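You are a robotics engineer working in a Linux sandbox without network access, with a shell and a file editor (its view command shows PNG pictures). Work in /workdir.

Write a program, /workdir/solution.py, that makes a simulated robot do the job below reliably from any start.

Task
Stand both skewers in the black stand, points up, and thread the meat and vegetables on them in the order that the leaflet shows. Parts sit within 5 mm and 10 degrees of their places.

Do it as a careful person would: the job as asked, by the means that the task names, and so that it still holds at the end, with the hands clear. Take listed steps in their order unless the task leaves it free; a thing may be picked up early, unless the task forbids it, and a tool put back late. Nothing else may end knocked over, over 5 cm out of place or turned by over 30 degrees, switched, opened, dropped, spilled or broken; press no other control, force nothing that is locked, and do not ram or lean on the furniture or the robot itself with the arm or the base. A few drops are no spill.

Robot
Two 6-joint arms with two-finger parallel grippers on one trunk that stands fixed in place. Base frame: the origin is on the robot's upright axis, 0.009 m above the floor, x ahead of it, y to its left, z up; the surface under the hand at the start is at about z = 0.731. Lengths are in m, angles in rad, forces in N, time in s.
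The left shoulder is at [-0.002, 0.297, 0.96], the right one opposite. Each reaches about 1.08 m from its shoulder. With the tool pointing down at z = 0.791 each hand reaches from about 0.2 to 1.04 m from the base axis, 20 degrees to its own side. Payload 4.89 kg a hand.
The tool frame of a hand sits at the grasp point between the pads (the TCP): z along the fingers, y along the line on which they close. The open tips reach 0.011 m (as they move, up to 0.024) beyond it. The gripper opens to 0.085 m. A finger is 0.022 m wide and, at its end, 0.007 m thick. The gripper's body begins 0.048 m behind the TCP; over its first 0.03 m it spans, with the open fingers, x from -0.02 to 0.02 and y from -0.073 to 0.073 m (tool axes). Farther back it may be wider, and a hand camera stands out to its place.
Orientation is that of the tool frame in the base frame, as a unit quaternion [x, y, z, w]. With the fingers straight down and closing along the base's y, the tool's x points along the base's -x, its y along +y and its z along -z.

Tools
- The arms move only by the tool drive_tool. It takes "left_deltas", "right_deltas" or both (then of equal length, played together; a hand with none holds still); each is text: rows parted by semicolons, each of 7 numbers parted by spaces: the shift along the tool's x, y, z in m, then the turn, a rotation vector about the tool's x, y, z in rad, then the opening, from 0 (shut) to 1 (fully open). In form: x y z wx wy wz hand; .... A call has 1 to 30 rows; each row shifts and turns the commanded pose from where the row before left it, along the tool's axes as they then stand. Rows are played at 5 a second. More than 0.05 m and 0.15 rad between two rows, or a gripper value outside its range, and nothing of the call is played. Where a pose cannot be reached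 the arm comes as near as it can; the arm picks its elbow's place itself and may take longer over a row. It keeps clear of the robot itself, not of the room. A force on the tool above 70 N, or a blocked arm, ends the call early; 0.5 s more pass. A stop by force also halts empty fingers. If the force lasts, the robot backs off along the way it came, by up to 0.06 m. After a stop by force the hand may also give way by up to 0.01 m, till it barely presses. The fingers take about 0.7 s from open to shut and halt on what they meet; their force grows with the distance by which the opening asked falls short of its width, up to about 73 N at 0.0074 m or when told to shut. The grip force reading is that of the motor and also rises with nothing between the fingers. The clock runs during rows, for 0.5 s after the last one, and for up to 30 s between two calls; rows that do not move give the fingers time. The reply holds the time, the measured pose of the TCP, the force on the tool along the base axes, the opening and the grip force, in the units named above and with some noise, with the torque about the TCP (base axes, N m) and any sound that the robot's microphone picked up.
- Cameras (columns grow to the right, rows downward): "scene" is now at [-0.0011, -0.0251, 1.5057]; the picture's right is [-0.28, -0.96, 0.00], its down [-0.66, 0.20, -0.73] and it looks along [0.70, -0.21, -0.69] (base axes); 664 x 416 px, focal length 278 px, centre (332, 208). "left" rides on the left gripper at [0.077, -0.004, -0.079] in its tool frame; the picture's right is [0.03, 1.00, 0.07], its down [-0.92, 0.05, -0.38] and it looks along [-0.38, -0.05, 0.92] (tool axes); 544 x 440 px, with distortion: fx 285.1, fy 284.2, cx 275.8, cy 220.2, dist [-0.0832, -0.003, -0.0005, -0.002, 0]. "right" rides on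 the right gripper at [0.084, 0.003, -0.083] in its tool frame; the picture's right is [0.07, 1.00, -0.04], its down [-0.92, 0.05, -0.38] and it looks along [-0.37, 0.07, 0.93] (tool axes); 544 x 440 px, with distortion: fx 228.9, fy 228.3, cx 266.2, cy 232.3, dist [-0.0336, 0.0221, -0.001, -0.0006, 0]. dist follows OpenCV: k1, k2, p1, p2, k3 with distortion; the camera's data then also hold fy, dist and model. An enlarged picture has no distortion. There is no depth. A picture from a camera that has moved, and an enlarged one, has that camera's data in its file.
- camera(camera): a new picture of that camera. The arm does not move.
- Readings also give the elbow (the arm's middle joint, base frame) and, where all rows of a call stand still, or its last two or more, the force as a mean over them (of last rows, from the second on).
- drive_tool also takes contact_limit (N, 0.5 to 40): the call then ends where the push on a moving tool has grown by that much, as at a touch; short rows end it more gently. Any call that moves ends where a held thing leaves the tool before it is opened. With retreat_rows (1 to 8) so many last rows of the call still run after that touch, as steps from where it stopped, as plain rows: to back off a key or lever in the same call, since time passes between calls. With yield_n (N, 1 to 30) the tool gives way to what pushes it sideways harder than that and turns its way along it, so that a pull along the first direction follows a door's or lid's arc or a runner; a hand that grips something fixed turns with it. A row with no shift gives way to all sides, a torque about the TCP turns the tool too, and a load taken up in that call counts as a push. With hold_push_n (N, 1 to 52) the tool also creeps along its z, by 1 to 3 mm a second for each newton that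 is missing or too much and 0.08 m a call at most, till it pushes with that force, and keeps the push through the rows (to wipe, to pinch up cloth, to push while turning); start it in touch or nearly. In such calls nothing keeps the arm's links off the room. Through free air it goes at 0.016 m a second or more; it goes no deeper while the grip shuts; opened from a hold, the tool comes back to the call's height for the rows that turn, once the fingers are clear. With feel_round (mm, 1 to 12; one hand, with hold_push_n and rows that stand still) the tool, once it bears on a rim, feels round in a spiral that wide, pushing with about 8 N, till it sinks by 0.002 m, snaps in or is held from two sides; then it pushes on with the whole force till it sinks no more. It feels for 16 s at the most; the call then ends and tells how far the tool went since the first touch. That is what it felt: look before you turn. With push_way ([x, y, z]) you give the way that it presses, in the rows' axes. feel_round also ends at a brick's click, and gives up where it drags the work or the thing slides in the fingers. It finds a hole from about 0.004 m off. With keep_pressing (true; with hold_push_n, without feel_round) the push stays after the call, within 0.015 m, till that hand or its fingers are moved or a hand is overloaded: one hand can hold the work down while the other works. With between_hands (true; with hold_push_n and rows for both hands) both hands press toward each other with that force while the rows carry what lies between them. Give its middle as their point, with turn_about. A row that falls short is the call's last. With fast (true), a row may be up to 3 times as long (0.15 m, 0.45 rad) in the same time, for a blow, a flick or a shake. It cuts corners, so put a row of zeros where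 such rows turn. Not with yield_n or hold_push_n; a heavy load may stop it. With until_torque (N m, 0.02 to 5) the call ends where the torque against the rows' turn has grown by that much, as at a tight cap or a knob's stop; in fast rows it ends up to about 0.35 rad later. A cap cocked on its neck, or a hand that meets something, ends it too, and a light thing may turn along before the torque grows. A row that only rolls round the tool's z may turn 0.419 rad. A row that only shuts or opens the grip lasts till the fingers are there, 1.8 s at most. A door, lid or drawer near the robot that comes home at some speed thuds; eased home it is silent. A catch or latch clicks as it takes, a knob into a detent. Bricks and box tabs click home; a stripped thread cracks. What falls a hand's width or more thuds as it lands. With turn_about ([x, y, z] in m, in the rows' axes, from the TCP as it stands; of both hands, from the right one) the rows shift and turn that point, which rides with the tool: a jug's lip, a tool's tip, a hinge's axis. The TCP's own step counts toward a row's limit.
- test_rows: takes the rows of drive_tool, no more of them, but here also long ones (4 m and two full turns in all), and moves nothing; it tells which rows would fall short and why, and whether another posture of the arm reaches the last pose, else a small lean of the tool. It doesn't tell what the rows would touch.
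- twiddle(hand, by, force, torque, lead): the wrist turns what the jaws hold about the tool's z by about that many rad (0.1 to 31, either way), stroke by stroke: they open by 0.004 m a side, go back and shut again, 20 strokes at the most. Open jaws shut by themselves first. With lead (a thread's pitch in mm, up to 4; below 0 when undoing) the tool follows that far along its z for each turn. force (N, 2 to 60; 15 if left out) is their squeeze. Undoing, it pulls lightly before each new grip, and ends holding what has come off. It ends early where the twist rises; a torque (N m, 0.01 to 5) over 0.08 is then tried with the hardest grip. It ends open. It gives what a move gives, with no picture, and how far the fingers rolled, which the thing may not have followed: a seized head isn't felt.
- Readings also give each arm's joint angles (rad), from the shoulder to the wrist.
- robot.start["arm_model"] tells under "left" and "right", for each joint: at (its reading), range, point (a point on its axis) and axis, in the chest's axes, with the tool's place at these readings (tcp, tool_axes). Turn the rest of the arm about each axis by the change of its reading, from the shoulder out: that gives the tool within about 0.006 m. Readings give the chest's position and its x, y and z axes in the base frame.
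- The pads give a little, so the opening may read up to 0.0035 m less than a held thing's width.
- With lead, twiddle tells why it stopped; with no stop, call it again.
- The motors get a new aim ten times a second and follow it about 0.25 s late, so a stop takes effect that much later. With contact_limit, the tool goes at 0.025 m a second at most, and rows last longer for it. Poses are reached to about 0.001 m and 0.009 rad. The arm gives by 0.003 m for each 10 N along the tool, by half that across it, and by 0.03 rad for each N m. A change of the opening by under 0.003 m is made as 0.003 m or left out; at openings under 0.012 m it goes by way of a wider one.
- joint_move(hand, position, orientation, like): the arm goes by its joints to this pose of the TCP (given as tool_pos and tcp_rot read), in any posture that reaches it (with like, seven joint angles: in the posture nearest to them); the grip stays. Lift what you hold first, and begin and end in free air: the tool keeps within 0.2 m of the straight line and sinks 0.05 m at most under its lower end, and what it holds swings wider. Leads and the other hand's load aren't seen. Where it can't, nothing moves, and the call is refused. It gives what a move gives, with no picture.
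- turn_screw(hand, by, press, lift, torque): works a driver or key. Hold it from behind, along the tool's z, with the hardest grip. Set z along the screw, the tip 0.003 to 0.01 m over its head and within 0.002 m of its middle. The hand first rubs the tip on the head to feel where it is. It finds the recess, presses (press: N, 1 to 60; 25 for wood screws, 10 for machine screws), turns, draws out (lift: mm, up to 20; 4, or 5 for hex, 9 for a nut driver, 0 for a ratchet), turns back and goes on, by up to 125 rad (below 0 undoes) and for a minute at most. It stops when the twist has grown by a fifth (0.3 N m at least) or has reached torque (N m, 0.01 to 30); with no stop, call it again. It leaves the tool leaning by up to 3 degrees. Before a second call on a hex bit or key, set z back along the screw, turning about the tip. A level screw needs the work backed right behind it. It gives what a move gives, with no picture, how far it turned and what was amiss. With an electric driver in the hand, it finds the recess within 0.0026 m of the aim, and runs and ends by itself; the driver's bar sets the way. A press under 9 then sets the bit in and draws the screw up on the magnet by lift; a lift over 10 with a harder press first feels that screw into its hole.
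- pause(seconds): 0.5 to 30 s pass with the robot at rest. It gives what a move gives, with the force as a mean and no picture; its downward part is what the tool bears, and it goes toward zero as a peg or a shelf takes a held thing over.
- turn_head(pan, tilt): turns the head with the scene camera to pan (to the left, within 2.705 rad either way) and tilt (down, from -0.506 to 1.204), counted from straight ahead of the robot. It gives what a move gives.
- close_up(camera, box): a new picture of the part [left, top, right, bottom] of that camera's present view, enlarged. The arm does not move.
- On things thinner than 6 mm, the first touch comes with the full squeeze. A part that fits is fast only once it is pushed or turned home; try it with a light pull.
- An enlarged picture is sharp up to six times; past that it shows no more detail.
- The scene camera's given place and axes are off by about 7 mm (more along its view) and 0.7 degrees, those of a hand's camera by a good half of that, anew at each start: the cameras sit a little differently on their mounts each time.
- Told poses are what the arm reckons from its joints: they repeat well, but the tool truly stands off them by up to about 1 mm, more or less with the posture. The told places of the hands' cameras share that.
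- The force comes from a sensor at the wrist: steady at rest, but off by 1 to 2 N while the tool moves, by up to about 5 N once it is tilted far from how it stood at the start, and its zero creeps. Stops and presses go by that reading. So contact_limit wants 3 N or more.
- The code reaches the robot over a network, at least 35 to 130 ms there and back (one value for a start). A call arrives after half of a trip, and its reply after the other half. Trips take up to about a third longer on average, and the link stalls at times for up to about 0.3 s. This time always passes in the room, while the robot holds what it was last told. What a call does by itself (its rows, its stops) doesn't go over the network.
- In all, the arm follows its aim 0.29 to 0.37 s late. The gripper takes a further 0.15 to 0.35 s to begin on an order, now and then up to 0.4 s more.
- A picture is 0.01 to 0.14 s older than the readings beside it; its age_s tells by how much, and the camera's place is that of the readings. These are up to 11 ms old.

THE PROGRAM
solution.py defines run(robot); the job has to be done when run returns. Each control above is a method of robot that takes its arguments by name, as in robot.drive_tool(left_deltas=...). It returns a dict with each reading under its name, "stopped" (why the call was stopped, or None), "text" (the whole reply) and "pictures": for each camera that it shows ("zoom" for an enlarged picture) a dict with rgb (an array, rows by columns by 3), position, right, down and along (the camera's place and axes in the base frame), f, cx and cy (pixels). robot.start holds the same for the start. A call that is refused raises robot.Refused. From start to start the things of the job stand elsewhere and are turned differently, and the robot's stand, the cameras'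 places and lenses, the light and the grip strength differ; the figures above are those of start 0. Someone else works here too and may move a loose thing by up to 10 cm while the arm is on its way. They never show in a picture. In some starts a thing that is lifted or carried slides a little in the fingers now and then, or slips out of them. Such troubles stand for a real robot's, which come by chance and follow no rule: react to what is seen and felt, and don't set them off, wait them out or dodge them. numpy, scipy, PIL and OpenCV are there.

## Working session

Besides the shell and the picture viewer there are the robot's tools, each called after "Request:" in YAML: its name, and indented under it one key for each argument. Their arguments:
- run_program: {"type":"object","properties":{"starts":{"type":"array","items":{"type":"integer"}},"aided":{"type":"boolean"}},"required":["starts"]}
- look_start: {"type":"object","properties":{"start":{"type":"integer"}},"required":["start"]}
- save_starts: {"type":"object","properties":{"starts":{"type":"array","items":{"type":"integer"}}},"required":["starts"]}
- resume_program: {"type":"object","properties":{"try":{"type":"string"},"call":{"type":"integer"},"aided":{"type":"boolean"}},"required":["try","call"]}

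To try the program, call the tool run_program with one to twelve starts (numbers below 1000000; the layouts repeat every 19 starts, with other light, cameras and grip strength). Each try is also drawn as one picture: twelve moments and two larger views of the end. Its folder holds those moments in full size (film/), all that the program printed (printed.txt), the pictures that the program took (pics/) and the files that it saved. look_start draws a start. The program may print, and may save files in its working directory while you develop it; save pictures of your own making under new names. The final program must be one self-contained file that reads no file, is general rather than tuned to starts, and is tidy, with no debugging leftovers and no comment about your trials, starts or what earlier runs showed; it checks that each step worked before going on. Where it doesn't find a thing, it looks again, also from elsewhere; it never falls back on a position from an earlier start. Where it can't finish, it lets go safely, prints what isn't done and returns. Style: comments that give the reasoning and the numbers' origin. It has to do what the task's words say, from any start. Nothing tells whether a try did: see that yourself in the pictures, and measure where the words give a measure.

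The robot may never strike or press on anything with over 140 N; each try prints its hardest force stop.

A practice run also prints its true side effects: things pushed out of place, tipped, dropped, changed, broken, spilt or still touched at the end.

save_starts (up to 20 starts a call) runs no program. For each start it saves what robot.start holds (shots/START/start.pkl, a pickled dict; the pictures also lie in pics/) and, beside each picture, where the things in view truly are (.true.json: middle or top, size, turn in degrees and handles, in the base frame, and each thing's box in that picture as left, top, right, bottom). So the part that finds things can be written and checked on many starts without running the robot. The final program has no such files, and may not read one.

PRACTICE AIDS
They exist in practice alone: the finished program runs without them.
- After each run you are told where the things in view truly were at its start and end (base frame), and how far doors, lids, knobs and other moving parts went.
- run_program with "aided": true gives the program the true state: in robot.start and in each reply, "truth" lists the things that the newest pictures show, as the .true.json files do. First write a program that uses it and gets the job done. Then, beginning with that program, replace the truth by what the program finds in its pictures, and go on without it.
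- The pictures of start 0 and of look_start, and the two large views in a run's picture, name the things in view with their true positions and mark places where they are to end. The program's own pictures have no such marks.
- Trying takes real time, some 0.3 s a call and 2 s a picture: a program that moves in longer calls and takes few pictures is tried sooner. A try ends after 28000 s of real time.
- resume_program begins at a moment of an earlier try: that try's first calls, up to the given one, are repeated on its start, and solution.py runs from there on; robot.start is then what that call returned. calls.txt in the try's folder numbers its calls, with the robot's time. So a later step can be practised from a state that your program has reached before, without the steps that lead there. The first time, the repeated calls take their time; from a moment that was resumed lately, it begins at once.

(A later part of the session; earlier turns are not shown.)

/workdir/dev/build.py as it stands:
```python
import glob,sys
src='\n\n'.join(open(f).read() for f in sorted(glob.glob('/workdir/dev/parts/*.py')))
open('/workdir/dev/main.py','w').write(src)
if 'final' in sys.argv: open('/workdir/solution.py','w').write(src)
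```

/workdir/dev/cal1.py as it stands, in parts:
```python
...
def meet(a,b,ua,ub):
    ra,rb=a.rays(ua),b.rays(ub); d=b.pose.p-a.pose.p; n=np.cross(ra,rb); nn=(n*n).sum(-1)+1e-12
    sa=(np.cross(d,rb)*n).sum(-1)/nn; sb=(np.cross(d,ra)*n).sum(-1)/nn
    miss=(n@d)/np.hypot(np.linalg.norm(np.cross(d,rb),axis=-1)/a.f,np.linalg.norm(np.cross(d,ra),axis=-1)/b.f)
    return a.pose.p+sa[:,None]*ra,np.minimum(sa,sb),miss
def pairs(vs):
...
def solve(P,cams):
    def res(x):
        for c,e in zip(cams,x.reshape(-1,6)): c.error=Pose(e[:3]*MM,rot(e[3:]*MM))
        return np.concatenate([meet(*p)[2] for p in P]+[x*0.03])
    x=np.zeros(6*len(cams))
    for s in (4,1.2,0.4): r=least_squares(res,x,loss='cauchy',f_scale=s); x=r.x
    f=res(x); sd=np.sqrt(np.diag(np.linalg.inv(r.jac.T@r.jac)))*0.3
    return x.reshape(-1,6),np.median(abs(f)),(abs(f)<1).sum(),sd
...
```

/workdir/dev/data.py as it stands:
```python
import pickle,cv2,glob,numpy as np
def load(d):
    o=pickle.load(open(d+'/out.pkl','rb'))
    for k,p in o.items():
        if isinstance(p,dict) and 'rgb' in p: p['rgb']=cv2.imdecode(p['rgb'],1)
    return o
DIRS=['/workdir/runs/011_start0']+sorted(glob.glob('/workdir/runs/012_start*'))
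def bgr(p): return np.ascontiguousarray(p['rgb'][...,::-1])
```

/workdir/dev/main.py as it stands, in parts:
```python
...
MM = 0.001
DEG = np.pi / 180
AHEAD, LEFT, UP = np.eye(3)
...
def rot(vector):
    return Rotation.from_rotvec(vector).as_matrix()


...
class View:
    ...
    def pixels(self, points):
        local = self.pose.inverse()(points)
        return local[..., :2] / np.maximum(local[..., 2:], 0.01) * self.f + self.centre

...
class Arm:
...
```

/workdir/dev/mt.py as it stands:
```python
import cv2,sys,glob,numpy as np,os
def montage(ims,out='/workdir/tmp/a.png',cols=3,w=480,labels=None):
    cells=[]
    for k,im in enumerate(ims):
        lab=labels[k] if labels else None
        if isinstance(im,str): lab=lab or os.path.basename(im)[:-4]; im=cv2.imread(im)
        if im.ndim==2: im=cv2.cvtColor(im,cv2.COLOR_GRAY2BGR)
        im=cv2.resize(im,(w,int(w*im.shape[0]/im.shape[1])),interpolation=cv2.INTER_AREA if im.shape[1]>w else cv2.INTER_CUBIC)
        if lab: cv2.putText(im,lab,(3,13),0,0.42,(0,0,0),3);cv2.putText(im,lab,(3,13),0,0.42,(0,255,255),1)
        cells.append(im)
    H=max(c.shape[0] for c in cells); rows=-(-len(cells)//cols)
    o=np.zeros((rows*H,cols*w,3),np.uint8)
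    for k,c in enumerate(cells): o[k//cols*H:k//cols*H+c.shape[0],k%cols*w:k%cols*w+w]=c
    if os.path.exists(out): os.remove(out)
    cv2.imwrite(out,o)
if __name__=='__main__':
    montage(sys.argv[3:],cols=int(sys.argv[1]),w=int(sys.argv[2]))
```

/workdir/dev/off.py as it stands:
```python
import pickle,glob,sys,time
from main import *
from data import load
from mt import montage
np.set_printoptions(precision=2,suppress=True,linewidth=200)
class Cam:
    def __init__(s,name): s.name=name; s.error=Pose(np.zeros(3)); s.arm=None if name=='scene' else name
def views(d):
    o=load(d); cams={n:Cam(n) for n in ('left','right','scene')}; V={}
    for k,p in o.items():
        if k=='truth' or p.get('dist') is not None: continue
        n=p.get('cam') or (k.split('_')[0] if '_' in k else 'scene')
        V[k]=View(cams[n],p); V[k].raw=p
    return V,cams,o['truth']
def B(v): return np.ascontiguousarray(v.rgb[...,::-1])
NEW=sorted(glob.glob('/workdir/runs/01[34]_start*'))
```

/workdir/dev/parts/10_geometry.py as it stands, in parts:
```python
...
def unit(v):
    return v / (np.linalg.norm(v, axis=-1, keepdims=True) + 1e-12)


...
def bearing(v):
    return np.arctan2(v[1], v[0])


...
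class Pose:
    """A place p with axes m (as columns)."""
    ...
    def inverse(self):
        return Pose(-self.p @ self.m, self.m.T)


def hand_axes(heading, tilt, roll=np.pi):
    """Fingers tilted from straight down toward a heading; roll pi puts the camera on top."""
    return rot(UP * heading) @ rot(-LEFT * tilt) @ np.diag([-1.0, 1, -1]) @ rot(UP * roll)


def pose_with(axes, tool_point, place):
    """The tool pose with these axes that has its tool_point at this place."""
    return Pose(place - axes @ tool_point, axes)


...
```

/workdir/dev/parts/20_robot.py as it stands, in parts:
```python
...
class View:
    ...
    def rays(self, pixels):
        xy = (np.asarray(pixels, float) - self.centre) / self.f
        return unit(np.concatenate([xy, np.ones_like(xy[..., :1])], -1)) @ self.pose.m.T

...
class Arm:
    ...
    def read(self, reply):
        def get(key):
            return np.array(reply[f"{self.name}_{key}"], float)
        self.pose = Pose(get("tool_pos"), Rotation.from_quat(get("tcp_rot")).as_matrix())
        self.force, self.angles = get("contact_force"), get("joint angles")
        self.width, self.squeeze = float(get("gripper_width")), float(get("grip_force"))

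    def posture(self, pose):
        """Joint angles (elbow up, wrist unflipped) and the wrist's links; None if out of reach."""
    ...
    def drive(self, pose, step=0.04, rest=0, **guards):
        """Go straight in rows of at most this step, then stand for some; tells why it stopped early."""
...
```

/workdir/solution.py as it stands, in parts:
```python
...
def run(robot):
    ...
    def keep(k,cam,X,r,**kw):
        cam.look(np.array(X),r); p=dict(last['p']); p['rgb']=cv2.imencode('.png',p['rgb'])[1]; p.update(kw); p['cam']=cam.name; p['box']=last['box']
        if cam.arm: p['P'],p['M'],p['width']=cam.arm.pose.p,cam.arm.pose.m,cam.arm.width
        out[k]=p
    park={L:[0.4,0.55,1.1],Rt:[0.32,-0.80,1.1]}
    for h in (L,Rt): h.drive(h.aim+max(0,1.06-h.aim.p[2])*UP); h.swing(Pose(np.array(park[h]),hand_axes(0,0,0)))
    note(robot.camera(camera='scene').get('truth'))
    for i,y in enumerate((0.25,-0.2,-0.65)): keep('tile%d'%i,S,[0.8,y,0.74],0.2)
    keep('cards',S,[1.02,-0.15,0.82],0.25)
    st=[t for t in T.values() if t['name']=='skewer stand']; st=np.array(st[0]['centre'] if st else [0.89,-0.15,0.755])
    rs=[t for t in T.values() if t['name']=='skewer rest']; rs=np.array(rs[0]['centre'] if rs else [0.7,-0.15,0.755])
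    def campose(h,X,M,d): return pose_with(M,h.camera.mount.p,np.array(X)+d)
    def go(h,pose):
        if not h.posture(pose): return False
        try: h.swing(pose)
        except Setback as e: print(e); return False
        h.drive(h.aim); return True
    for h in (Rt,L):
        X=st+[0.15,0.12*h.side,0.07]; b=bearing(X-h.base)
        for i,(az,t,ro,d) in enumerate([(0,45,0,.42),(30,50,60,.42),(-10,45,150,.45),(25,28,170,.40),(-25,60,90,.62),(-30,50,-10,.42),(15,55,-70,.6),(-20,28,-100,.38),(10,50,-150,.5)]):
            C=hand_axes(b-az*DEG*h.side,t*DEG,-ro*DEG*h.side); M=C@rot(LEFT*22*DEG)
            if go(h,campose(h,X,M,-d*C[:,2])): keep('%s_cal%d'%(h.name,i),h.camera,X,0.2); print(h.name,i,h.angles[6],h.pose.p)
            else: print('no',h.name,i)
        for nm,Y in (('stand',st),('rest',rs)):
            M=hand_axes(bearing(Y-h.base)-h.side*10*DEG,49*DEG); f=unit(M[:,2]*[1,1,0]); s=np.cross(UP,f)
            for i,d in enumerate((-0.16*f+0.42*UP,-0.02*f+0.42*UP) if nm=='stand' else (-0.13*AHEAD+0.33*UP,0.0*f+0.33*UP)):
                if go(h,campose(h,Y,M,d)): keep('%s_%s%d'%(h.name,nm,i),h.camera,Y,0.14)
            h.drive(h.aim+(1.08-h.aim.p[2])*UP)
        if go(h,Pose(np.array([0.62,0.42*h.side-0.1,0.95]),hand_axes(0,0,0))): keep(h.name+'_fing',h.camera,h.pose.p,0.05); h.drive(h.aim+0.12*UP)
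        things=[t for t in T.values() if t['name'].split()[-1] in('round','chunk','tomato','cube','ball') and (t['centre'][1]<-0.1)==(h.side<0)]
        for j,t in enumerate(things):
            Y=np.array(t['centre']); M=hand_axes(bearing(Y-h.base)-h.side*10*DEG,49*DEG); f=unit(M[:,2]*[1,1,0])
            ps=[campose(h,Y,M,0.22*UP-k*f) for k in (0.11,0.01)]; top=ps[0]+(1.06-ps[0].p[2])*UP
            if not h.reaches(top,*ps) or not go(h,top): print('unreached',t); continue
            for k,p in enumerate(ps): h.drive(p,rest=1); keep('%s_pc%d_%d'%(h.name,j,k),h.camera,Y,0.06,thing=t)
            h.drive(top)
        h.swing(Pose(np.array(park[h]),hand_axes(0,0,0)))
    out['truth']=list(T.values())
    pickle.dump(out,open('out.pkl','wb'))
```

```bash
cd /workdir/dev; cat > des.py <<'E'
from off import *
class Rb: start=pickle.load(open('/workdir/shots/0/start.pkl','rb'))
A=[Arm(Rb,'right'),Arm(Rb,'left')]
def pose(h,X,v):
    az,t,ro,d,ox,oy=v; b=bearing(X-h.base)
    C=hand_axes(b-az*DEG*h.side,t*DEG,-ro*DEG*h.side); M=C@rot([ox*DEG*h.side,0,0])@rot(LEFT*(22+oy)*DEG)
    return pose_with(M,h.camera.mount.p,X-d*C[:,2])
ST=[np.array([x,y,0.755]) for x in (0.84,0.94) for y in (-0.29,0)]
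def ok(v):
    n=0
    for h in A:
        for st in ST:
            X=st+[0.15,0.12*h.side,0.07]; p=pose(h,X,v)
            n+=bool(h.posture(p)) and p.p[2]>1.06
    return n>=7
rng=np.random.default_rng(0)
X=np.array([1.04,-0.27,0.825]); h=A[0]
pts=X+rng.uniform(-1,1,(12,3))*[0.02,0.12,0.09]; pts[:,0]+=(pts[:,2]-X[2])*0.27
def info(v):
    c=pose(h,X,v)@h.camera.mount
    def f(x):
        cc=c@Pose(x[:3]*MM,rot(x[3:6]*MM)); l=cc.inverse()(pts+x[6:].reshape(-1,3)*MM); return (l[:,:2]/l[:,2:]).ravel()*1000
    n=6+pts.size; f0=f(np.zeros(n)); J=np.array([(f(np.eye(n)[i]*1e-3)-f0)/1e-3 for i in range(n)]).T
    C=np.eye(len(f0))*0.3**2+J[:,:6]@J[:,:6].T*0.3**2
    return J.T@np.linalg.solve(C,J)
cand=[v for v in itertools.product((-30,0,30),(25,40,55),(-140,-70,0,70,140),(0.38,0.45,0.7),(-30,0,30),(-25,0,20)) if ok(v)]
print(len(cand)); I=[info(v) for v in cand]
w=np.array([0,np.sin(.47),np.cos(.47)])
def cost(S,show=False):
    C=np.linalg.inv(sum(I[i] for i in S)+np.eye(len(I[0]))*1e-4)[:6,:6]; e=[]
    for d in (0.12,0.37):
        G=np.hstack([np.eye(3),np.cross(np.eye(3),w*d).T]); e.append(np.diag(G@C@G.T))
    if show: print(np.sqrt(np.diag(C)),np.sqrt(e))
    return np.sum(e)
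for n in (6,8):
  S=list(rng.choice(len(cand),n))
  for it in range(3):
    for k in range(n): S[k]=min(range(len(cand)),key=lambda j:cost(S[:k]+[j]+S[k+1:]))
  cost(S,True); print([cand[i] for i in S])
E
python des.py
```

```text
445
[0.17 0.17 0.22 0.29 0.26 0.34] [[0.15 0.16 0.22]
 [0.15 0.14 0.22]]
[(30, 25, -140, 0.38, -30, -25), (0, 40, 70, 0.38, 30, 20), (-30, 25, 140, 0.38, 30, -25), (-30, 55, -70, 0.7, 30, 20), (-30, 55, -70, 0.38, -30, -25), (30, 55, 0, 0.7, -30, 20)]
[0.13 0.14 0.19 0.22 0.21 0.31] [[0.12 0.13 0.19]
 [0.13 0.12 0.19]]
[(0, 40, -70, 0.38, -30, 20), (-30, 40, -140, 0.45, -30, 20), (30, 25, -140, 0.38, -30, -25), (0, 40, 70, 0.38, 30, 20), (0, 40, 70, 0.38, -30, -25), (-30, 25, 140, 0.38, 30, -25), (-30, 55, 0, 0.7, 30, 20), (0, 40, -70, 0.38, 30, -25)]
```

```bash
cd /workdir; python - <<'E'
s=open('solution.py').read()
a=s.index("        for i,(az,t,ro,d) in"); b=s.index("            if go(h,campose(h,X,M,-d*C")
s=s[:a]+"""        for i,(az,t,ro,d,ox,oy) in enumerate([(-30,55,0,.7,30,20),(0,40,-70,.38,-30,20),(0,40,-70,.38,30,-25),(-30,40,-140,.45,-30,20),(30,25,-140,.38,-30,-25),(30,55,0,.7,-30,20),(0,40,70,.38,30,20),(0,40,70,.38,-30,-25),(-30,25,140,.38,30,-25)]):
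            C=hand_axes(b-az*DEG*h.side,t*DEG,-ro*DEG*h.side); M=C@rot([ox*DEG*h.side,0,0])@rot(LEFT*(22+oy)*DEG)
"""+s[b:]
s=s.replace("; print(h.name,i,h.angles[6],h.pose.p)","").replace("keep('cards',S,[1.02,-0.15,0.82],0.25)","keep('cards',S,[1.05,-0.15,0.86],0.28)")
s=s.replace("        if go(h,Pose(np.array([0.62,0.42*h.side-0.1,0.95]),hand_axes(0,0,0))): keep(h.name+'_fing',h.camera,h.pose.p,0.05); h.drive(h.aim+0.12*UP)\n","")
s=s.replace("            h.drive(top)\n","            if j<2: keep(h.name+'_fing%d'%j,h.camera,h.pose.p,0.045)\n            h.drive(top)\n")
open('solution.py','w').write(s)
E
mv runs/013_start6/out.pkl runs/013_start6/out_old.pkl; sed -i 's/01\[34\]_start/014_start/' dev/off.py
```

```text
(no output)
```

Request:
run_program:
  starts: [6,7,28,10,12,13,14,15,17]
  aided: true

```text
start 6: the program ran to its end; ended at 208 s after 167 calls; force stops 0; side effects: none; picture: runs/014_start6/film.png
truly, at the start (base frame, m): skewer stand middle [0.887, -0.127, 0.749], turned 70.0 degrees; steel skewer middle [0.652, -0.164, 0.758], turned 173.0 degrees; steel skewer middle [0.722, -0.178, 0.758], turned 172.0 degrees; red onion round middle [0.781, 0.172, 0.749], turned -88.0 degrees; lamb cube middle [0.979, 0.101, 0.745], turned -101.0 degrees; green pepper chunk middle [0.881, -0.501, 0.751], turned 100.0 degrees; lamb cube middle [0.819, 0.269, 0.745], turned -121.0 degrees; small tomato middle [0.9, -0.648, 0.747], turned -126.0 degrees; aubergine round middle [0.692, -0.64, 0.744], turned 128.0 degrees; kofte ball middle [0.766, -0.403, 0.753], turned -108.0 degrees; aubergine round middle [0.635, -0.334, 0.744], turned 83.0 degrees; kofte ball middle [0.71, 0.022, 0.743], turned -178.0 degrees; small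 tomato middle [0.959, -0.353, 0.747], turned 165.0 degrees; meat board middle [0.856, 0.126, 0.736], turned -87.0 degrees; skewer rest middle [0.687, -0.147, 0.746], turned -103.0 degrees; vegetable board middle [0.812, -0.454, 0.736], turned -97.0 degrees
truly, at the end (base frame, m): skewer stand middle [0.887, -0.127, 0.749], turned 70.0 degrees; steel skewer middle [0.652, -0.164, 0.758], turned 173.0 degrees; steel skewer middle [0.722, -0.178, 0.758], turned 172.0 degrees; red onion round middle [0.781, 0.172, 0.749], turned -88.0 degrees; lamb cube middle [0.979, 0.101, 0.745], turned -101.0 degrees; green pepper chunk middle [0.881, -0.501, 0.751], turned 100.0 degrees; lamb cube middle [0.819, 0.269, 0.745], turned -121.0 degrees; small tomato middle [0.9, -0.648, 0.747], turned -126.0 degrees; aubergine round middle [0.692, -0.64, 0.744], turned 128.0 degrees; kofte ball middle [0.766, -0.403, 0.753], turned -108.0 degrees; aubergine round middle [0.635, -0.334, 0.744], turned 83.0 degrees; kofte ball middle [0.71, 0.022, 0.743], turned -178.0 degrees; small tomato middle [0.959, -0.353, 0.747], turned 165.0 degrees

start 7: the program ran to its end; ended at 200 s after 161 calls; force stops 0; side effects: none; picture: runs/014_start7/film.png
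truly, at the start (base frame, m): skewer stand middle [0.935, -0.131, 0.752], turned -98.0 degrees; steel skewer middle [0.68, -0.128, 0.761], turned -160.0 degrees; steel skewer middle [0.738, -0.137, 0.761], turned 180.0 degrees; red onion round middle [0.736, -0.519, 0.742], turned -67.0 degrees; lamb cube middle [0.933, -0.506, 0.758], turned 81.0 degrees; green pepper chunk middle [0.81, -0.223, 0.744], turned 171.0 degrees; lamb cube middle [0.9, 0.233, 0.758], turned -85.0 degrees; small tomato middle [0.733, -0.369, 0.75], turned -119.0 degrees; kofte ball middle [0.769, 0.028, 0.746], turned -150.0 degrees; aubergine round middle [0.85, -0.404, 0.757], turned 18.0 degrees; kofte ball middle [0.72, 0.107, 0.746], turned 42.0 degrees; small tomato middle [0.823, 0.146, 0.76], turned -29.0 degrees; skewer rest middle [0.704, -0.11, 0.749], turned -88.0 degrees; vegetable board middle [0.886, -0.399, 0.739], turned -92.0 degrees
truly, at the end (base frame, m): skewer stand middle [0.935, -0.131, 0.752], turned -98.0 degrees; steel skewer middle [0.68, -0.128, 0.761], turned -160.0 degrees; steel skewer middle [0.738, -0.137, 0.761], turned 180.0 degrees; red onion round middle [0.736, -0.519, 0.742], turned -67.0 degrees; lamb cube middle [0.933, -0.506, 0.758], turned 81.0 degrees; green pepper chunk middle [0.81, -0.223, 0.744], turned 171.0 degrees; lamb cube middle [0.9, 0.233, 0.758], turned -85.0 degrees; small tomato middle [0.733, -0.369, 0.75], turned -119.0 degrees; aubergine round middle [0.919, -0.608, 0.747], turned -46.0 degrees; kofte ball middle [0.769, 0.028, 0.746], turned -150.0 degrees; aubergine round middle [0.85, -0.404, 0.757], turned 18.0 degrees; kofte ball middle [0.72, 0.107, 0.746], turned 42.0 degrees; small tomato middle [0.823,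 0.146, 0.76], turned -29.0 degrees
no left 2
no left 3

start 28: the program ran to its end; ended at 209 s after 165 calls; force stops 0; side effects: none; picture: runs/014_start28/film.png
truly, at the start (base frame, m): skewer stand middle [0.836, -0.251, 0.751], turned -86.0 degrees; steel skewer middle [0.663, -0.252, 0.76], turned -32.0 degrees; steel skewer middle [0.729, -0.25, 0.76], turned 178.0 degrees; red onion round middle [0.941, -0.341, 0.741], turned -171.0 degrees; lamb cube middle [0.708, -0.011, 0.747], turned 145.0 degrees; green pepper chunk middle [0.949, -0.571, 0.743], turned 106.0 degrees; lamb cube middle [0.87, 0.197, 0.747], turned -15.0 degrees; small tomato middle [0.634, -0.551, 0.749], turned 39.0 degrees; aubergine round middle [0.748, -0.417, 0.756], turned 38.0 degrees; kofte ball middle [0.593, -0.23, 0.745], turned 61.0 degrees; aubergine round middle [0.744, -0.679, 0.752], turned -165.0 degrees; kofte ball middle [0.97, -0.017, 0.745], turned 157.0 degrees; small tomato middle [0.85, -0.44, 0.759], turned 160.0 degrees; vegetable board middle [0.812, -0.531, 0.738], turned -91.0 degrees; skewer rest middle [0.695, -0.223, 0.748], turned -93.0 degrees
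truly, at the end (base frame, m): skewer stand middle [0.836, -0.251, 0.751], turned -86.0 degrees; steel skewer middle [0.663, -0.252, 0.76], turned -32.0 degrees; steel skewer middle [0.729, -0.25, 0.76], turned 178.0 degrees; red onion round middle [0.941, -0.341, 0.741], turned -171.0 degrees; lamb cube middle [0.708, -0.011, 0.747], turned 145.0 degrees; green pepper chunk middle [0.949, -0.571, 0.743], turned 106.0 degrees; lamb cube middle [0.87, 0.197, 0.747], turned -15.0 degrees; small tomato middle [0.634, -0.551, 0.749], turned 39.0 degrees; aubergine round middle [0.748, -0.417, 0.756], turned 38.0 degrees; kofte ball middle [0.593, -0.23, 0.745], turned 61.0 degrees; aubergine round middle [0.744, -0.679, 0.752], turned -165.0 degrees; kofte ball middle [0.97, -0.017, 0.745], turned 157.0 degrees; small tomato middle [0.85, -0.44, 0.759], turned 160.0 degrees
move refused: it found no way there; nothing moved
no left 3

start 10: the program ran to its end; ended at 198 s after 165 calls; force stops 0; side effects: none; picture: runs/014_start10/film.png
truly, at the start (base frame, m): skewer stand middle [0.884, -0.179, 0.754], turned 84.0 degrees; steel skewer middle [0.709, -0.188, 0.763], turned -175.0 degrees; steel skewer middle [0.762, -0.196, 0.763], turned 171.0 degrees; red onion round middle [0.976, -0.553, 0.744], turned -117.0 degrees; lamb cube middle [0.687, -0.009, 0.75], turned 3.0 degrees; green pepper chunk middle [0.891, -0.36, 0.756], turned -155.0 degrees; lamb cube middle [0.729, 0.133, 0.75], turned 73.0 degrees; small tomato middle [0.701, -0.367, 0.752], turned 171.0 degrees; aubergine round middle [0.832, -0.476, 0.759], turned -135.0 degrees; kofte ball middle [0.881, 0.026, 0.758], turned 13.0 degrees; aubergine round middle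 [0.74, -0.565, 0.759], turned 138.0 degrees; kofte ball middle [0.808, 0.273, 0.748], turned 16.0 degrees; small tomato middle [0.775, -0.421, 0.762], turned 166.0 degrees; skewer rest middle [0.739, -0.163, 0.751], turned -90.0 degrees; vegetable board middle [0.832, -0.473, 0.741], turned -96.0 degrees
truly, at the end (base frame, m): skewer stand middle [0.884, -0.179, 0.754], turned 84.0 degrees; steel skewer middle [0.709, -0.188, 0.763], turned -175.0 degrees; steel skewer middle [0.762, -0.196, 0.763], turned 171.0 degrees; red onion round middle [0.976, -0.553, 0.744], turned -117.0 degrees; lamb cube middle [0.687, -0.009, 0.75], turned 3.0 degrees; green pepper chunk middle [0.891, -0.36, 0.756], turned -155.0 degrees; lamb cube middle [0.729, 0.133, 0.75], turned 73.0 degrees; small tomato middle [0.701, -0.367, 0.752], turned 171.0 degrees; aubergine round middle [0.832, -0.476, 0.759], turned -135.0 degrees; kofte ball middle [0.881, 0.026, 0.758], turned 13.0 degrees; aubergine round middle [0.74, -0.565, 0.759], turned 138.0 degrees; kofte ball middle [0.808, 0.273, 0.748], turned 16.0 degrees; small tomato middle [0.775, -0.421, 0.762], turned 166.0 degrees
move refused: it found no way there; nothing moved
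no left 3

start 12: the program ran to its end; ended at 208 s after 167 calls; force stops 0; side effects: none; picture: runs/014_start12/film.png
truly, at the start (base frame, m): skewer stand middle [0.896, -0.089, 0.761], turned -102.0 degrees; steel skewer middle [0.669, -0.128, 0.77], turned -168.0 degrees; steel skewer middle [0.739, -0.122, 0.77], turned 15.0 degrees; red onion round middle [0.732, -0.396, 0.751], turned -57.0 degrees; lamb cube middle [0.862, 0.342, 0.757], turned -163.0 degrees; green pepper chunk middle [0.829, -0.603, 0.753], turned 59.0 degrees; lamb cube middle [0.79, -0.005, 0.757], turned 99.0 degrees; small tomato middle [0.694, -0.305, 0.759], turned 154.0 degrees; aubergine round middle [0.974, -0.278, 0.756], turned -70.0 degrees; kofte ball middle [0.963, 0.127, 0.755], turned 127.0 degrees; aubergine round middle [0.898, -0.347, 0.766], turned -62.0 degrees; kofte ball middle [0.738, 0.255, 0.755], turned 120.0 degrees; small tomato middle [0.852, -0.269, 0.769], turned -45.0 degrees; vegetable board middle [0.872, -0.393, 0.748], turned -80.0 degrees; skewer rest middle [0.696, -0.1, 0.758], turned -83.0 degrees; meat board middle [0.844, 0.184, 0.748], turned -98.0 degrees
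truly, at the end (base frame, m): skewer stand middle [0.896, -0.089, 0.761], turned -102.0 degrees; steel skewer middle [0.669, -0.128, 0.77], turned -168.0 degrees; steel skewer middle [0.739, -0.122, 0.77], turned 15.0 degrees; red onion round middle [0.732, -0.396, 0.751], turned -57.0 degrees; lamb cube middle [0.862, 0.342, 0.757], turned -163.0 degrees; green pepper chunk middle [0.829, -0.603, 0.753], turned 59.0 degrees; lamb cube middle [0.79, -0.005, 0.757], turned 99.0 degrees; small tomato middle [0.694, -0.305, 0.759], turned 154.0 degrees; aubergine round middle [0.974, -0.278, 0.756], turned -70.0 degrees; kofte ball middle [0.963, 0.127, 0.755], turned 127.0 degrees; aubergine round middle [0.898, -0.347, 0.766], turned -62.0 degrees; kofte ball middle [0.738, 0.255, 0.755], turned 120.0 degrees; small tomato middle [0.852, -0.269, 0.769], turned -45.0 degrees

start 13: the program ran to its end; ended at 206 s after 167 calls; force stops 0; side effects: none; picture: runs/014_start13/film.png
truly, at the start (base frame, m): skewer stand middle [0.878, -0.087, 0.754], turned -101.0 degrees; steel skewer middle [0.693, -0.093, 0.763], turned -169.0 degrees; steel skewer middle [0.752, -0.088, 0.763], turned -169.0 degrees; red onion round middle [0.694, -0.386, 0.744], turned 98.0 degrees; lamb cube middle [0.821, 0.078, 0.76], turned 74.0 degrees; green pepper chunk middle [0.838, -0.311, 0.756], turned 103.0 degrees; lamb cube middle [0.94, 0.351, 0.75], turned 170.0 degrees; small tomato middle [0.975, -0.281, 0.752], turned 83.0 degrees; aubergine round middle [0.905, -0.306, 0.759], turned -100.0 degrees; kofte ball middle [0.704, 0.136, 0.758], turned 168.0 degrees; aubergine round middle [0.873, -0.576, 0.749], turned 162.0 degrees; kofte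 ball middle [0.773, 0.372, 0.748], turned -130.0 degrees; small tomato middle [0.688, -0.279, 0.752], turned 161.0 degrees; meat board middle [0.787, 0.178, 0.741], turned -107.0 degrees; skewer rest middle [0.72, -0.066, 0.751], turned -85.0 degrees; vegetable board middle [0.88, -0.376, 0.741], turned -75.0 degrees
truly, at the end (base frame, m): skewer stand middle [0.878, -0.087, 0.754], turned -101.0 degrees; steel skewer middle [0.693, -0.093, 0.763], turned -169.0 degrees; steel skewer middle [0.752, -0.088, 0.763], turned -169.0 degrees; red onion round middle [0.694, -0.386, 0.744], turned 98.0 degrees; lamb cube middle [0.821, 0.078, 0.76], turned 74.0 degrees; green pepper chunk middle [0.838, -0.311, 0.756], turned 103.0 degrees; lamb cube middle [0.94, 0.351, 0.75], turned 170.0 degrees; small tomato middle [0.975, -0.281, 0.752], turned 83.0 degrees; aubergine round middle [0.905, -0.306, 0.759], turned -100.0 degrees; kofte ball middle [0.704, 0.136, 0.758], turned 168.0 degrees; aubergine round middle [0.873, -0.576, 0.749], turned 162.0 degrees; kofte ball middle [0.773, 0.372, 0.748], turned -130.0 degrees; small tomato middle [0.688, -0.279, 0.752], turned 161.0 degrees

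start 14: the program ran to its end; ended at 204 s after 165 calls; force stops 0; side effects: none; picture: runs/014_start14/film.png
truly, at the start (base frame, m): skewer stand middle [0.911, -0.098, 0.757], turned -82.0 degrees; steel skewer middle [0.699, -0.029, 0.766], turned -160.0 degrees; steel skewer middle [0.744, -0.041, 0.766], turned -172.0 degrees; red onion round middle [0.694, -0.314, 0.747], turned -47.0 degrees; lamb cube middle [0.815, 0.069, 0.753], turned -11.0 degrees; green pepper chunk middle [0.7, -0.555, 0.749], turned 154.0 degrees; lamb cube middle [0.782, -0.403, 0.763], turned 2.0 degrees; small tomato middle [0.849, 0.296, 0.765], turned 90.0 degrees; aubergine round middle [0.924, -0.404, 0.762], turned -21.0 degrees; kofte ball middle [0.631, -0.035, 0.751], turned 92.0 degrees; aubergine round middle [0.669, -0.476, 0.752], turned 67.0 degrees; kofte ball middle [0.8, 0.222, 0.761], turned 130.0 degrees; small tomato middle [0.7, -0.25, 0.755], turned -173.0 degrees; skewer rest middle [0.72, -0.008, 0.754], turned -92.0 degrees; vegetable board middle [0.853, -0.395, 0.744], turned -78.0 degrees
truly, at the end (base frame, m): skewer stand middle [0.911, -0.098, 0.757], turned -82.0 degrees; steel skewer middle [0.699, -0.029, 0.766], turned -160.0 degrees; steel skewer middle [0.744, -0.041, 0.766], turned -172.0 degrees; red onion round middle [0.694, -0.314, 0.747], turned -47.0 degrees; lamb cube middle [0.815, 0.069, 0.753], turned -11.0 degrees; green pepper chunk middle [0.7, -0.555, 0.749], turned 154.0 degrees; lamb cube middle [0.782, -0.403, 0.763], turned 2.0 degrees; small tomato middle [0.849, 0.296, 0.765], turned 90.0 degrees; aubergine round middle [0.924, -0.404, 0.762], turned -21.0 degrees; kofte ball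 middle [0.631, -0.035, 0.751], turned 92.0 degrees; aubergine round middle [0.669, -0.476, 0.752], turned 67.0 degrees; kofte ball middle [0.8, 0.222, 0.761], turned 130.0 degrees; small tomato middle [0.7, -0.25, 0.755], turned -173.0 degrees
move refused: it found no way there; nothing moved
no left 3

start 15: the program ran to its end; ended at 200 s after 165 calls; force stops 0; side effects: none; picture: runs/014_start15/film.png
truly, at the start (base frame, m): skewer stand middle [0.879, -0.196, 0.755], turned -93.0 degrees; steel skewer middle [0.628, -0.305, 0.764], turned 165.0 degrees; steel skewer middle [0.693, -0.308, 0.764], turned -179.0 degrees; red onion round middle [0.804, 0.167, 0.755], turned 160.0 degrees; lamb cube middle [0.616, 0.01, 0.751], turned -170.0 degrees; green pepper chunk middle [0.66, -0.451, 0.747], turned 90.0 degrees; lamb cube middle [0.683, 0.02, 0.751], turned 77.0 degrees; small tomato middle [0.642, -0.562, 0.753], turned -65.0 degrees; aubergine round middle [0.883, -0.636, 0.76], turned -134.0 degrees; kofte ball middle [0.997, 0.041, 0.749], turned -80.0 degrees; aubergine round middle [0.908, -0.568, 0.76], turned 39.0 degrees; kofte ball middle [0.807, -0.464, 0.759], turned -177.0 degrees; small tomato middle [0.963, -0.364, 0.753], turned -5.0 degrees; skewer rest middle [0.665, -0.281, 0.752], turned -95.0 degrees; meat board middle [0.875, 0.088, 0.742], turned -91.0 degrees
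truly, at the end (base frame, m): skewer stand middle [0.879, -0.196, 0.755], turned -93.0 degrees; steel skewer middle [0.628, -0.305, 0.764], turned 165.0 degrees; steel skewer middle [0.693, -0.308, 0.764], turned -179.0 degrees; red onion round middle [0.804, 0.167, 0.755], turned 160.0 degrees; lamb cube middle [0.616, 0.01, 0.751], turned -170.0 degrees; green pepper chunk middle [0.66, -0.451, 0.747], turned 90.0 degrees; lamb cube middle [0.683, 0.02, 0.751], turned 77.0 degrees; small tomato middle [0.642, -0.562, 0.753], turned -65.0 degrees; aubergine round middle [0.883, -0.636, 0.76], turned -134.0 degrees; kofte ball middle [0.997, 0.041, 0.749], turned -80.0 degrees; aubergine round middle [0.908, -0.568, 0.76], turned 39.0 degrees; kofte ball middle [0.807, -0.464, 0.759], turned -177.0 degrees; small tomato middle [0.963, -0.364, 0.753], turned -5.0 degrees
move refused: it found no way there; nothing moved
no left 3

start 17: the program ran to its end; ended at 195 s after 165 calls; force stops 0; side effects: none; picture: runs/014_start17/film.png
truly, at the start (base frame, m): skewer stand middle [0.888, -0.199, 0.752], turned 96.0 degrees; steel skewer middle [0.689, -0.135, 0.761], turned -172.0 degrees; steel skewer middle [0.74, -0.141, 0.761], turned -178.0 degrees; red onion round middle [0.91, -0.541, 0.752], turned -160.0 degrees; lamb cube middle [0.734, -0.427, 0.758], turned 47.0 degrees; green pepper chunk middle [0.954, 0.062, 0.754], turned -147.0 degrees; lamb cube middle [0.869, 0.11, 0.758], turned -105.0 degrees; small tomato middle [0.913, -0.398, 0.75], turned -155.0 degrees; aubergine round middle [0.777, -0.639, 0.757], turned -19.0 degrees; kofte ball middle [0.663, 0.044, 0.746], turned 164.0 degrees; aubergine round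 middle [0.66, -0.417, 0.747], turned 39.0 degrees; kofte ball middle [0.889, -0.023, 0.746], turned -3.0 degrees; small tomato middle [0.627, -0.297, 0.75], turned -131.0 degrees; skewer rest middle [0.711, -0.115, 0.749], turned -93.0 degrees; meat board middle [0.875, 0.109, 0.739], turned -78.0 degrees; vegetable board middle [0.826, -0.5, 0.739], turned -77.0 degrees
truly, at the end (base frame, m): skewer stand middle [0.888, -0.199, 0.752], turned 96.0 degrees; steel skewer middle [0.689, -0.135, 0.761], turned -172.0 degrees; steel skewer middle [0.74, -0.141, 0.761], turned -178.0 degrees; red onion round middle [0.91, -0.541, 0.752], turned -160.0 degrees; lamb cube middle [0.734, -0.427, 0.758], turned 47.0 degrees; green pepper chunk middle [0.954, 0.062, 0.754], turned -147.0 degrees; lamb cube middle [0.869, 0.11, 0.758], turned -105.0 degrees; small tomato middle [0.913, -0.398, 0.75], turned -155.0 degrees; aubergine round middle [0.777, -0.639, 0.757], turned -19.0 degrees; kofte ball middle [0.663, 0.044, 0.746], turned 164.0 degrees; aubergine round middle [0.66, -0.417, 0.747], turned 39.0 degrees; kofte ball middle [0.889, -0.023, 0.746], turned -3.0 degrees; small tomato middle [0.627, -0.297, 0.75], turned -131.0 degrees
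move refused: it found no way there; nothing moved
no left 3
```

```bash
cd /workdir/dev
cat > cal2.py <<'E'
from cal1 import *
from lib0 import rect
E={}; ims=[]
def rectv(v,O,a,b,lim,s):
    uu=lim[0]+np.arange(int((lim[1]-lim[0])*s))/s; vv=lim[3]-np.arange(int((lim[3]-lim[2])*s))/s
    X=O+uu[None,:,None]*a*MM+vv[:,None,None]*b*MM; uv=v.pixels(X).astype(np.float32)
    return cv2.remap(B(v),uv[...,0],uv[...,1],cv2.INTER_CUBIC)
if __name__=='__main__':
  for d in NEW:
    V,cams,T=views(d); allv=[]
    for n in ('right','left'):
        vs=[v for k,v in V.items() if k.startswith(n+'_cal')]; allv+=vs
        P=pairs(vs); hs=[solve([p for p in P if vs[i] not in p[:2] and vs[i+3] not in p[:2]],[cams[n]])[0] for i in (0,1,2)]
        x,m,k,sd=solve(P,[cams[n]]); print(d[-7:],n,len(P),x,round(m,2),k,np.abs(np.array(hs)-x).max(0))
        v=V[n+'_fing0']; tp=Pose(v.raw['P'],v.raw['M'])
        im=np.hstack([rectv(v,tp([0.011,s*0.0425,0]),tp.m[:,1],tp.m[:,2],(-10,10,-2,18),9) for s in (-1,1)])
        im=(255*(im/255.)**0.6).astype(np.uint8); im[:,90]=im[:,270]=im[63]=(0,0,255); ims.append(im)
    P=[p for v in allv for p in pairs([V['cards'],v])]; x,m,k,sd=solve(P,[cams['scene']]); print('   scene',x,round(m,2),k)
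    E[d]={n:c.error for n,c in cams.items()}
  pickle.dump({d:{n:(e.p,e.m) for n,e in c.items()} for d,c in E.items()},open('cal.pkl','wb')); montage(ims,cols=4,w=360)
E
python cal2.py
```

```text
start10 right 30 [[-3.61 -0.2   2.24  0.81 -2.15  3.85]] 0.3 2198 [[0.44 0.3  0.61 0.55 0.69 0.43]]
start10 left 22 [[ 1.91 -3.15  1.55  2.72 -1.6  -6.09]] 0.3 913 [[0.48 0.34 0.1  0.78 0.73 0.63]]
   scene [[-2.1   7.6  -2.03  7.59 -9.53  3.57]] 0.27 1075
start12 right 30 [[ 0.54 -2.22 -2.73  5.41  2.32  3.49]] 0.25 1368 [[0.32 0.25 0.39 0.68 0.48 0.59]]
start12 left 30 [[ 0.42  2.97 -0.89  9.92  3.4  -1.21]] 0.37 2291 [[0.46 2.36 0.75 6.65 1.77 2.16]]
   scene [[-28.03  -6.25   1.92  -5.67  24.03  14.66]] 0.45 1274
start13 right 31 [[-2.22  0.98  9.21  3.04 -1.41  1.  ]] 0.23 1577 [[0.4  0.15 0.12 0.47 0.71 0.25]]
start13 left 27 [[-3.25 -2.07  6.56 -0.31  2.07  5.96]] 0.24 1368 [[0.2  0.3  0.22 0.54 0.35 0.43]]
   scene [[ 3.5   5.66 15.91  4.78  1.15  3.84]] 0.22 1290
start14 right 25 [[-0.72  3.02  6.04 -1.73 -3.94  3.65]] 0.21 898 [[0.14 0.49 0.48 1.33 0.34 0.9 ]]
start14 left 17 [[-2.    0.13  5.14 -3.94  6.88 -1.23]] 0.21 739 [[0.31 0.55 0.82 1.63 1.26 1.24]]
   scene [[ -0.52  -3.83  -1.91 -10.12   6.07  -2.79]] 0.28 1128
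start15 right 30 [[ 3.07  0.85 -1.79 -2.18  0.21  2.2 ]] 0.21 2324 [[0.24 0.12 0.12 0.31 0.38 0.46]]
start15 left 19 [[ 0.64  0.47  2.07  1.93  5.55 -3.43]] 0.26 596 [[0.19 0.19 0.2  0.68 0.49 0.5 ]]
   scene [[ -4.54  -8.13 -15.47   4.14  10.85  -8.77]] 0.32 1319
start17 right 29 [[ 0.91  2.06 -4.27  2.32  2.24 -0.1 ]] 0.23 1121 [[0.4  0.4  0.52 0.84 0.59 0.44]]
start17 left 22 [[ 4.16  1.27 -2.49  2.25 -1.06  2.2 ]] 0.21 1453 [[0.4  0.17 0.25 0.2  0.75 1.04]]
   scene [[ -7.98   1.53   7.88 -11.3   -7.99   0.58]] 0.33 1155
start28 right 30 [[-0.56  4.84 -3.88  2.32  4.78 -4.19]] 0.24 1073 [[0.55 0.4  0.26 0.62 0.78 0.76]]
start28 left 23 [[ 4.16  1.79 -0.12  3.16 -0.15  3.86]] 0.36 1319 [[1.   0.8  0.57 2.4  2.03 2.03]]
   scene [[-5.66 41.85 15.82 32.07  5.25  9.71]] 0.46 1165
_start6 right 30 [[-0.91 -0.52  8.87 -3.75  0.5  -0.89]] 0.27 2347 [[0.66 0.33 0.43 1.18 1.61 0.56]]
_start6 left 30 [[ 1.64 -4.13 -1.66  7.72  3.45 -3.47]] 0.27 2100 [[0.7  0.3  0.68 0.66 1.09 0.36]]
   scene [[  3.14  -0.84   0.43  -2.13 -12.69  -4.9 ]] 0.38 1364
_start7 right 30 [[ 5.18  1.51 -4.29 -2.44  5.14  2.94]] 0.4 2051 [[0.34 1.03 0.53 3.45 1.43 1.8 ]]
_start7 left 16 [[ 2.56 -0.29  0.07 -5.57  7.49 -7.76]] 0.21 603 [[0.3  0.59 0.4  1.6  0.63 0.51]]
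   scene [[ 3.98  5.59 10.85 14.18 -1.73 -0.39]] 0.37 1089
```

View /workdir/tmp/a.png

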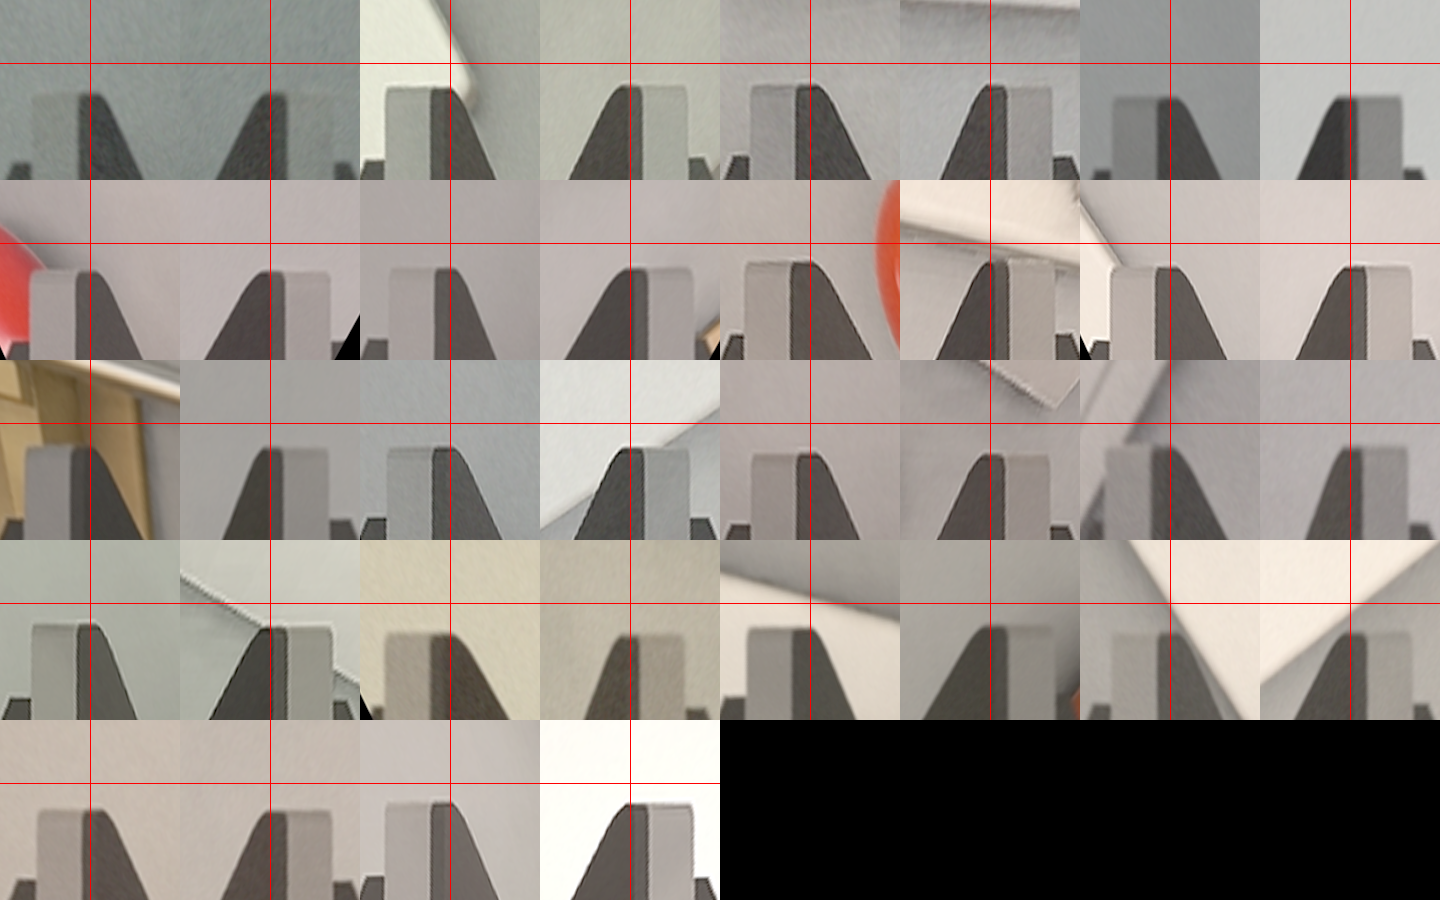

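```bash
cd /workdir/dev; cat > parts/30_calib.py <<'E'
# ---------------------------------------------------------------- setting the cameras right

def matched_features(views):
    """For each pair of views, the pixels at which both show the same detail."""
    sift = cv2.SIFT_create(1200, contrastThreshold=0.03, enable_precise_upscale=True)
    found = []
    for view in views:
        grey = cv2.normalize(cv2.cvtColor(view.rgb, cv2.COLOR_RGB2GRAY), None, 0, 255, cv2.NORM_MINMAX)
        keys, descriptors = sift.detectAndCompute(grey, None)
        if len(keys) > 20:
            found.append((view, np.array([key.pt for key in keys]), descriptors))
    pairs = []
    for (a, in_a, of_a), (b, in_b, of_b) in itertools.combinations(found, 2):
        links = np.array([(best.queryIdx, best.trainIdx) for best, other in cv2.BFMatcher().knnMatch(of_a, of_b, 2)
                          if best.distance < 0.8 * other.distance], int).reshape(-1, 2)
        if len(links) < 10 or np.linalg.norm(a.pose.p - b.pose.p) < 0.1:
            continue
        in_a, in_b = in_a[links[:, 0]], in_b[links[:, 1]]
        points, gaps = crossing(a, in_a, b, in_b)
        # Even as told, the cameras' rays meet within 30 mm, and they meet beyond the fingers.
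        sound = (gaps < 0.03) & (a.pose.inverse()(points)[:, 2] > 0.2) & (b.pose.inverse()(points)[:, 2] > 0.2)
        if sound.sum() >= 10:
            pairs.append((a, in_a[sound], b, in_b[sound]))
    return pairs


def crossing(a, in_a, b, in_b):
    """Where the rays of two views pass each other, and by how much they miss."""
    ray_a, ray_b, base = a.rays(in_a), b.rays(in_b), b.pose.p - a.pose.p
    normal = np.cross(ray_a, ray_b)
    along = (np.cross(base, ray_b) * normal).sum(-1) / ((normal ** 2).sum(-1) + 1e-12)
    return a.pose.p + along[..., None] * ray_a, np.abs(unit(normal) @ base)


def correct_cameras(views, pairs):
    """Shift and turn each camera on its mount so that the matched rays meet.

    The unknowns are six for each camera, and three for each view, since the tool stands
    off its told place. They are small, so the misses are linear in them.
    """
    cameras = list(dict.fromkeys(view.camera for view in views))
    doubt = np.concatenate([([7 * MM] * 3 + [0.7 * DEG] * 3) * len(cameras), [0.4 * MM] * 3 * len(views)])
    slopes, misses = [], []
    for a, in_a, b, in_b in pairs:
        ray_a, ray_b, base = a.rays(in_a), b.rays(in_b), b.pose.p - a.pose.p
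        normal, lever_a, lever_b = np.cross(ray_a, ray_b), np.cross(ray_b, base), np.cross(base, ray_a)
        pixel = np.hypot(np.linalg.norm(lever_a, axis=1) / a.f, np.linalg.norm(lever_b, axis=1) / b.f)
        slope = np.zeros((len(normal), len(doubt)))
        for view, by_shift, by_turn in ((a, -normal, np.cross(ray_a, lever_a)), (b, normal, np.cross(ray_b, lever_b))):
            own, shared = 6 * len(cameras) + 3 * views.index(view), 6 * cameras.index(view.camera)
            slope[:, shared:shared + 6] += np.hstack([by_shift @ view.pose.m, by_turn @ view.pose.m])
            slope[:, own:own + 3] = by_shift
        slopes.append(slope / pixel[:, None] * doubt)
        misses.append(normal @ base / pixel)
    slopes, misses = np.vstack(slopes), np.concatenate(misses)
    errors = np.zeros(len(doubt))
    for tolerance in np.geomspace(10, 0.4, 25):  # pixels; wrong matches fade out as it shrinks
        weighted = slopes.T / (1 + ((misses + slopes @ errors) / tolerance) ** 2) ** 2
        errors = np.linalg.solve(weighted @ slopes + np.eye(len(doubt)), -weighted @ misses)
    for camera, error in zip(cameras, (errors * doubt)[:6 * len(cameras)].reshape(-1, 6)):
        camera.error = camera.error @ Pose(error[:3], rot(error[3:]))
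    return np.abs(misses + slopes @ errors), (errors * doubt)[6 * len(cameras):]
E
python build.py; cat > cal3.py <<'E'
from off import *
from cal2 import rectv
E={}; ims=[]
for d in NEW:
    V,cams,T=views(d); vs=[v for k,v in V.items() if '_cal' in k or k in('cards','tile1')]
    t=time.time(); P=matched_features(vs); m,nu=correct_cameras(vs,P)
    print(d[-7:],len(P),len(m),(m<1).sum(),np.median(m[m<1]).round(2),'nu',(nu.std()*1000).round(2),round(time.time()-t,1),*[np.r_[c.error.p,Rotation.from_matrix(c.error.m).as_rotvec()].round(4)*1000 for c in cams.values()])
    for n in ('right','left'):
        v=V[n+'_fing0']; tp=Pose(v.raw['P'],v.raw['M']); o=[]
        for s in (-1,1):
            g=rectv(v,tp([0.011,s*0.0425,0]),tp.m[:,1]*s,tp.m[:,2],(-10,10,-2,18),10).mean(2)
            y=np.argmax(np.diff(g[140:190].mean(0))[95:135])+95; z=np.argmin(np.diff(g[:,y-12:y-4].mean(1))[60:130])+60
            o.append((s*(y-100+.5)/10,18-z/10))
        o=np.array(o); ims.append([o[:,0].mean(),np.diff(o[:,0])[0],o[:,1].mean(),np.diff(o[:,1])[0]])
    E[d]={n:c.error for n,c in cams.items()}
print(np.mean(ims,0),np.std(ims,0),np.ptp(ims,axis=0))
pickle.dump({d:{n:(e.p,e.m) for n,e in c.items()} for d,c in E.items()},open('cal.pkl','wb'))
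E
python cal3.py
```

```text
start10 134 7444 5711 0.14 nu 0.19 1.6 [ 1.8 -2.9  1.5  2.9 -1.3 -6.3] [-3.6 -0.2  2.7  0.5 -2.3  4. ] [-3.9 -0.  -3.7  1.6 -8.2  3.1]
start12 148 8488 6928 0.15 nu 0.46 1.6 [ 1.1  2.5 -2.1  7.5  3.  -0.9] [ 0.3 -2.  -2.6  6.5  3.2  2.6] [-1.8 -2.4 -1.3 -3.7  4.6  9.7]
start13 140 8217 6387 0.12 nu 0.13 1.7 [-2.8 -1.7  6.5  0.3  1.3  5.6] [-2.   1.   9.3  3.3 -1.6  1.2] [ 1.8  0.2 14.1  0.2  2.5  3.8]
start14 109 5065 4102 0.12 nu 0.12 0.9 [-1.7  0.6  4.8 -2.7  6.1 -0.5] [-0.9  3.4  6.1 -0.8 -3.3  3.8] [-0.4 -0.2 -0.7 -7.3  5.9 -2.3]
start15 131 7584 5914 0.13 nu 0.11 1.4 [ 1.   0.6  1.9  1.8  4.7 -3.4] [ 3.1  1.  -1.6 -1.7  0.2  1.9] [  4.2  -6.1 -14.6   5.9   4.4 -10.2]
start17 121 5892 4844 0.14 nu 0.22 1.3 [ 3.9  1.1 -1.7  2.  -0.2  1.3] [ 1.   1.6 -4.1  1.2  2.   0.4] [ -6.7   3.    7.4 -10.2  -8.8  -0.2]
start28 126 5991 4758 0.14 nu 0.24 1.4 [ 4.1  1.6 -0.5  1.7  0.5  3.1] [-0.3  4.6 -3.3  2.1  4.4 -4.5] [ 1.7 -2.5  3.  -3.6  1.6  2.8]
_start6 158 12123 9879 0.13 nu 0.42 2.1 [ 1.4 -4.8 -0.9  6.6  3.8 -3.2] [-0.4  0.3  9.  -2.  -0.6 -0.5] [-1.2  2.2  0.3 -0.1 -9.4 -4.8]
_start7 110 6416 5091 0.14 nu 0.31 1.3 [ 2.9  0.4 -0.5 -4.4  6.8 -6.6] [ 4.9  1.6 -4.7 -2.7  5.2  3.2] [ 1.3 -3.1  7.8  7.2  0.5  0. ]
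[0.01 3.43 8.18 0.06] [0.3  0.26 0.58 0.45] [1.  1.  2.2 2.2]
```

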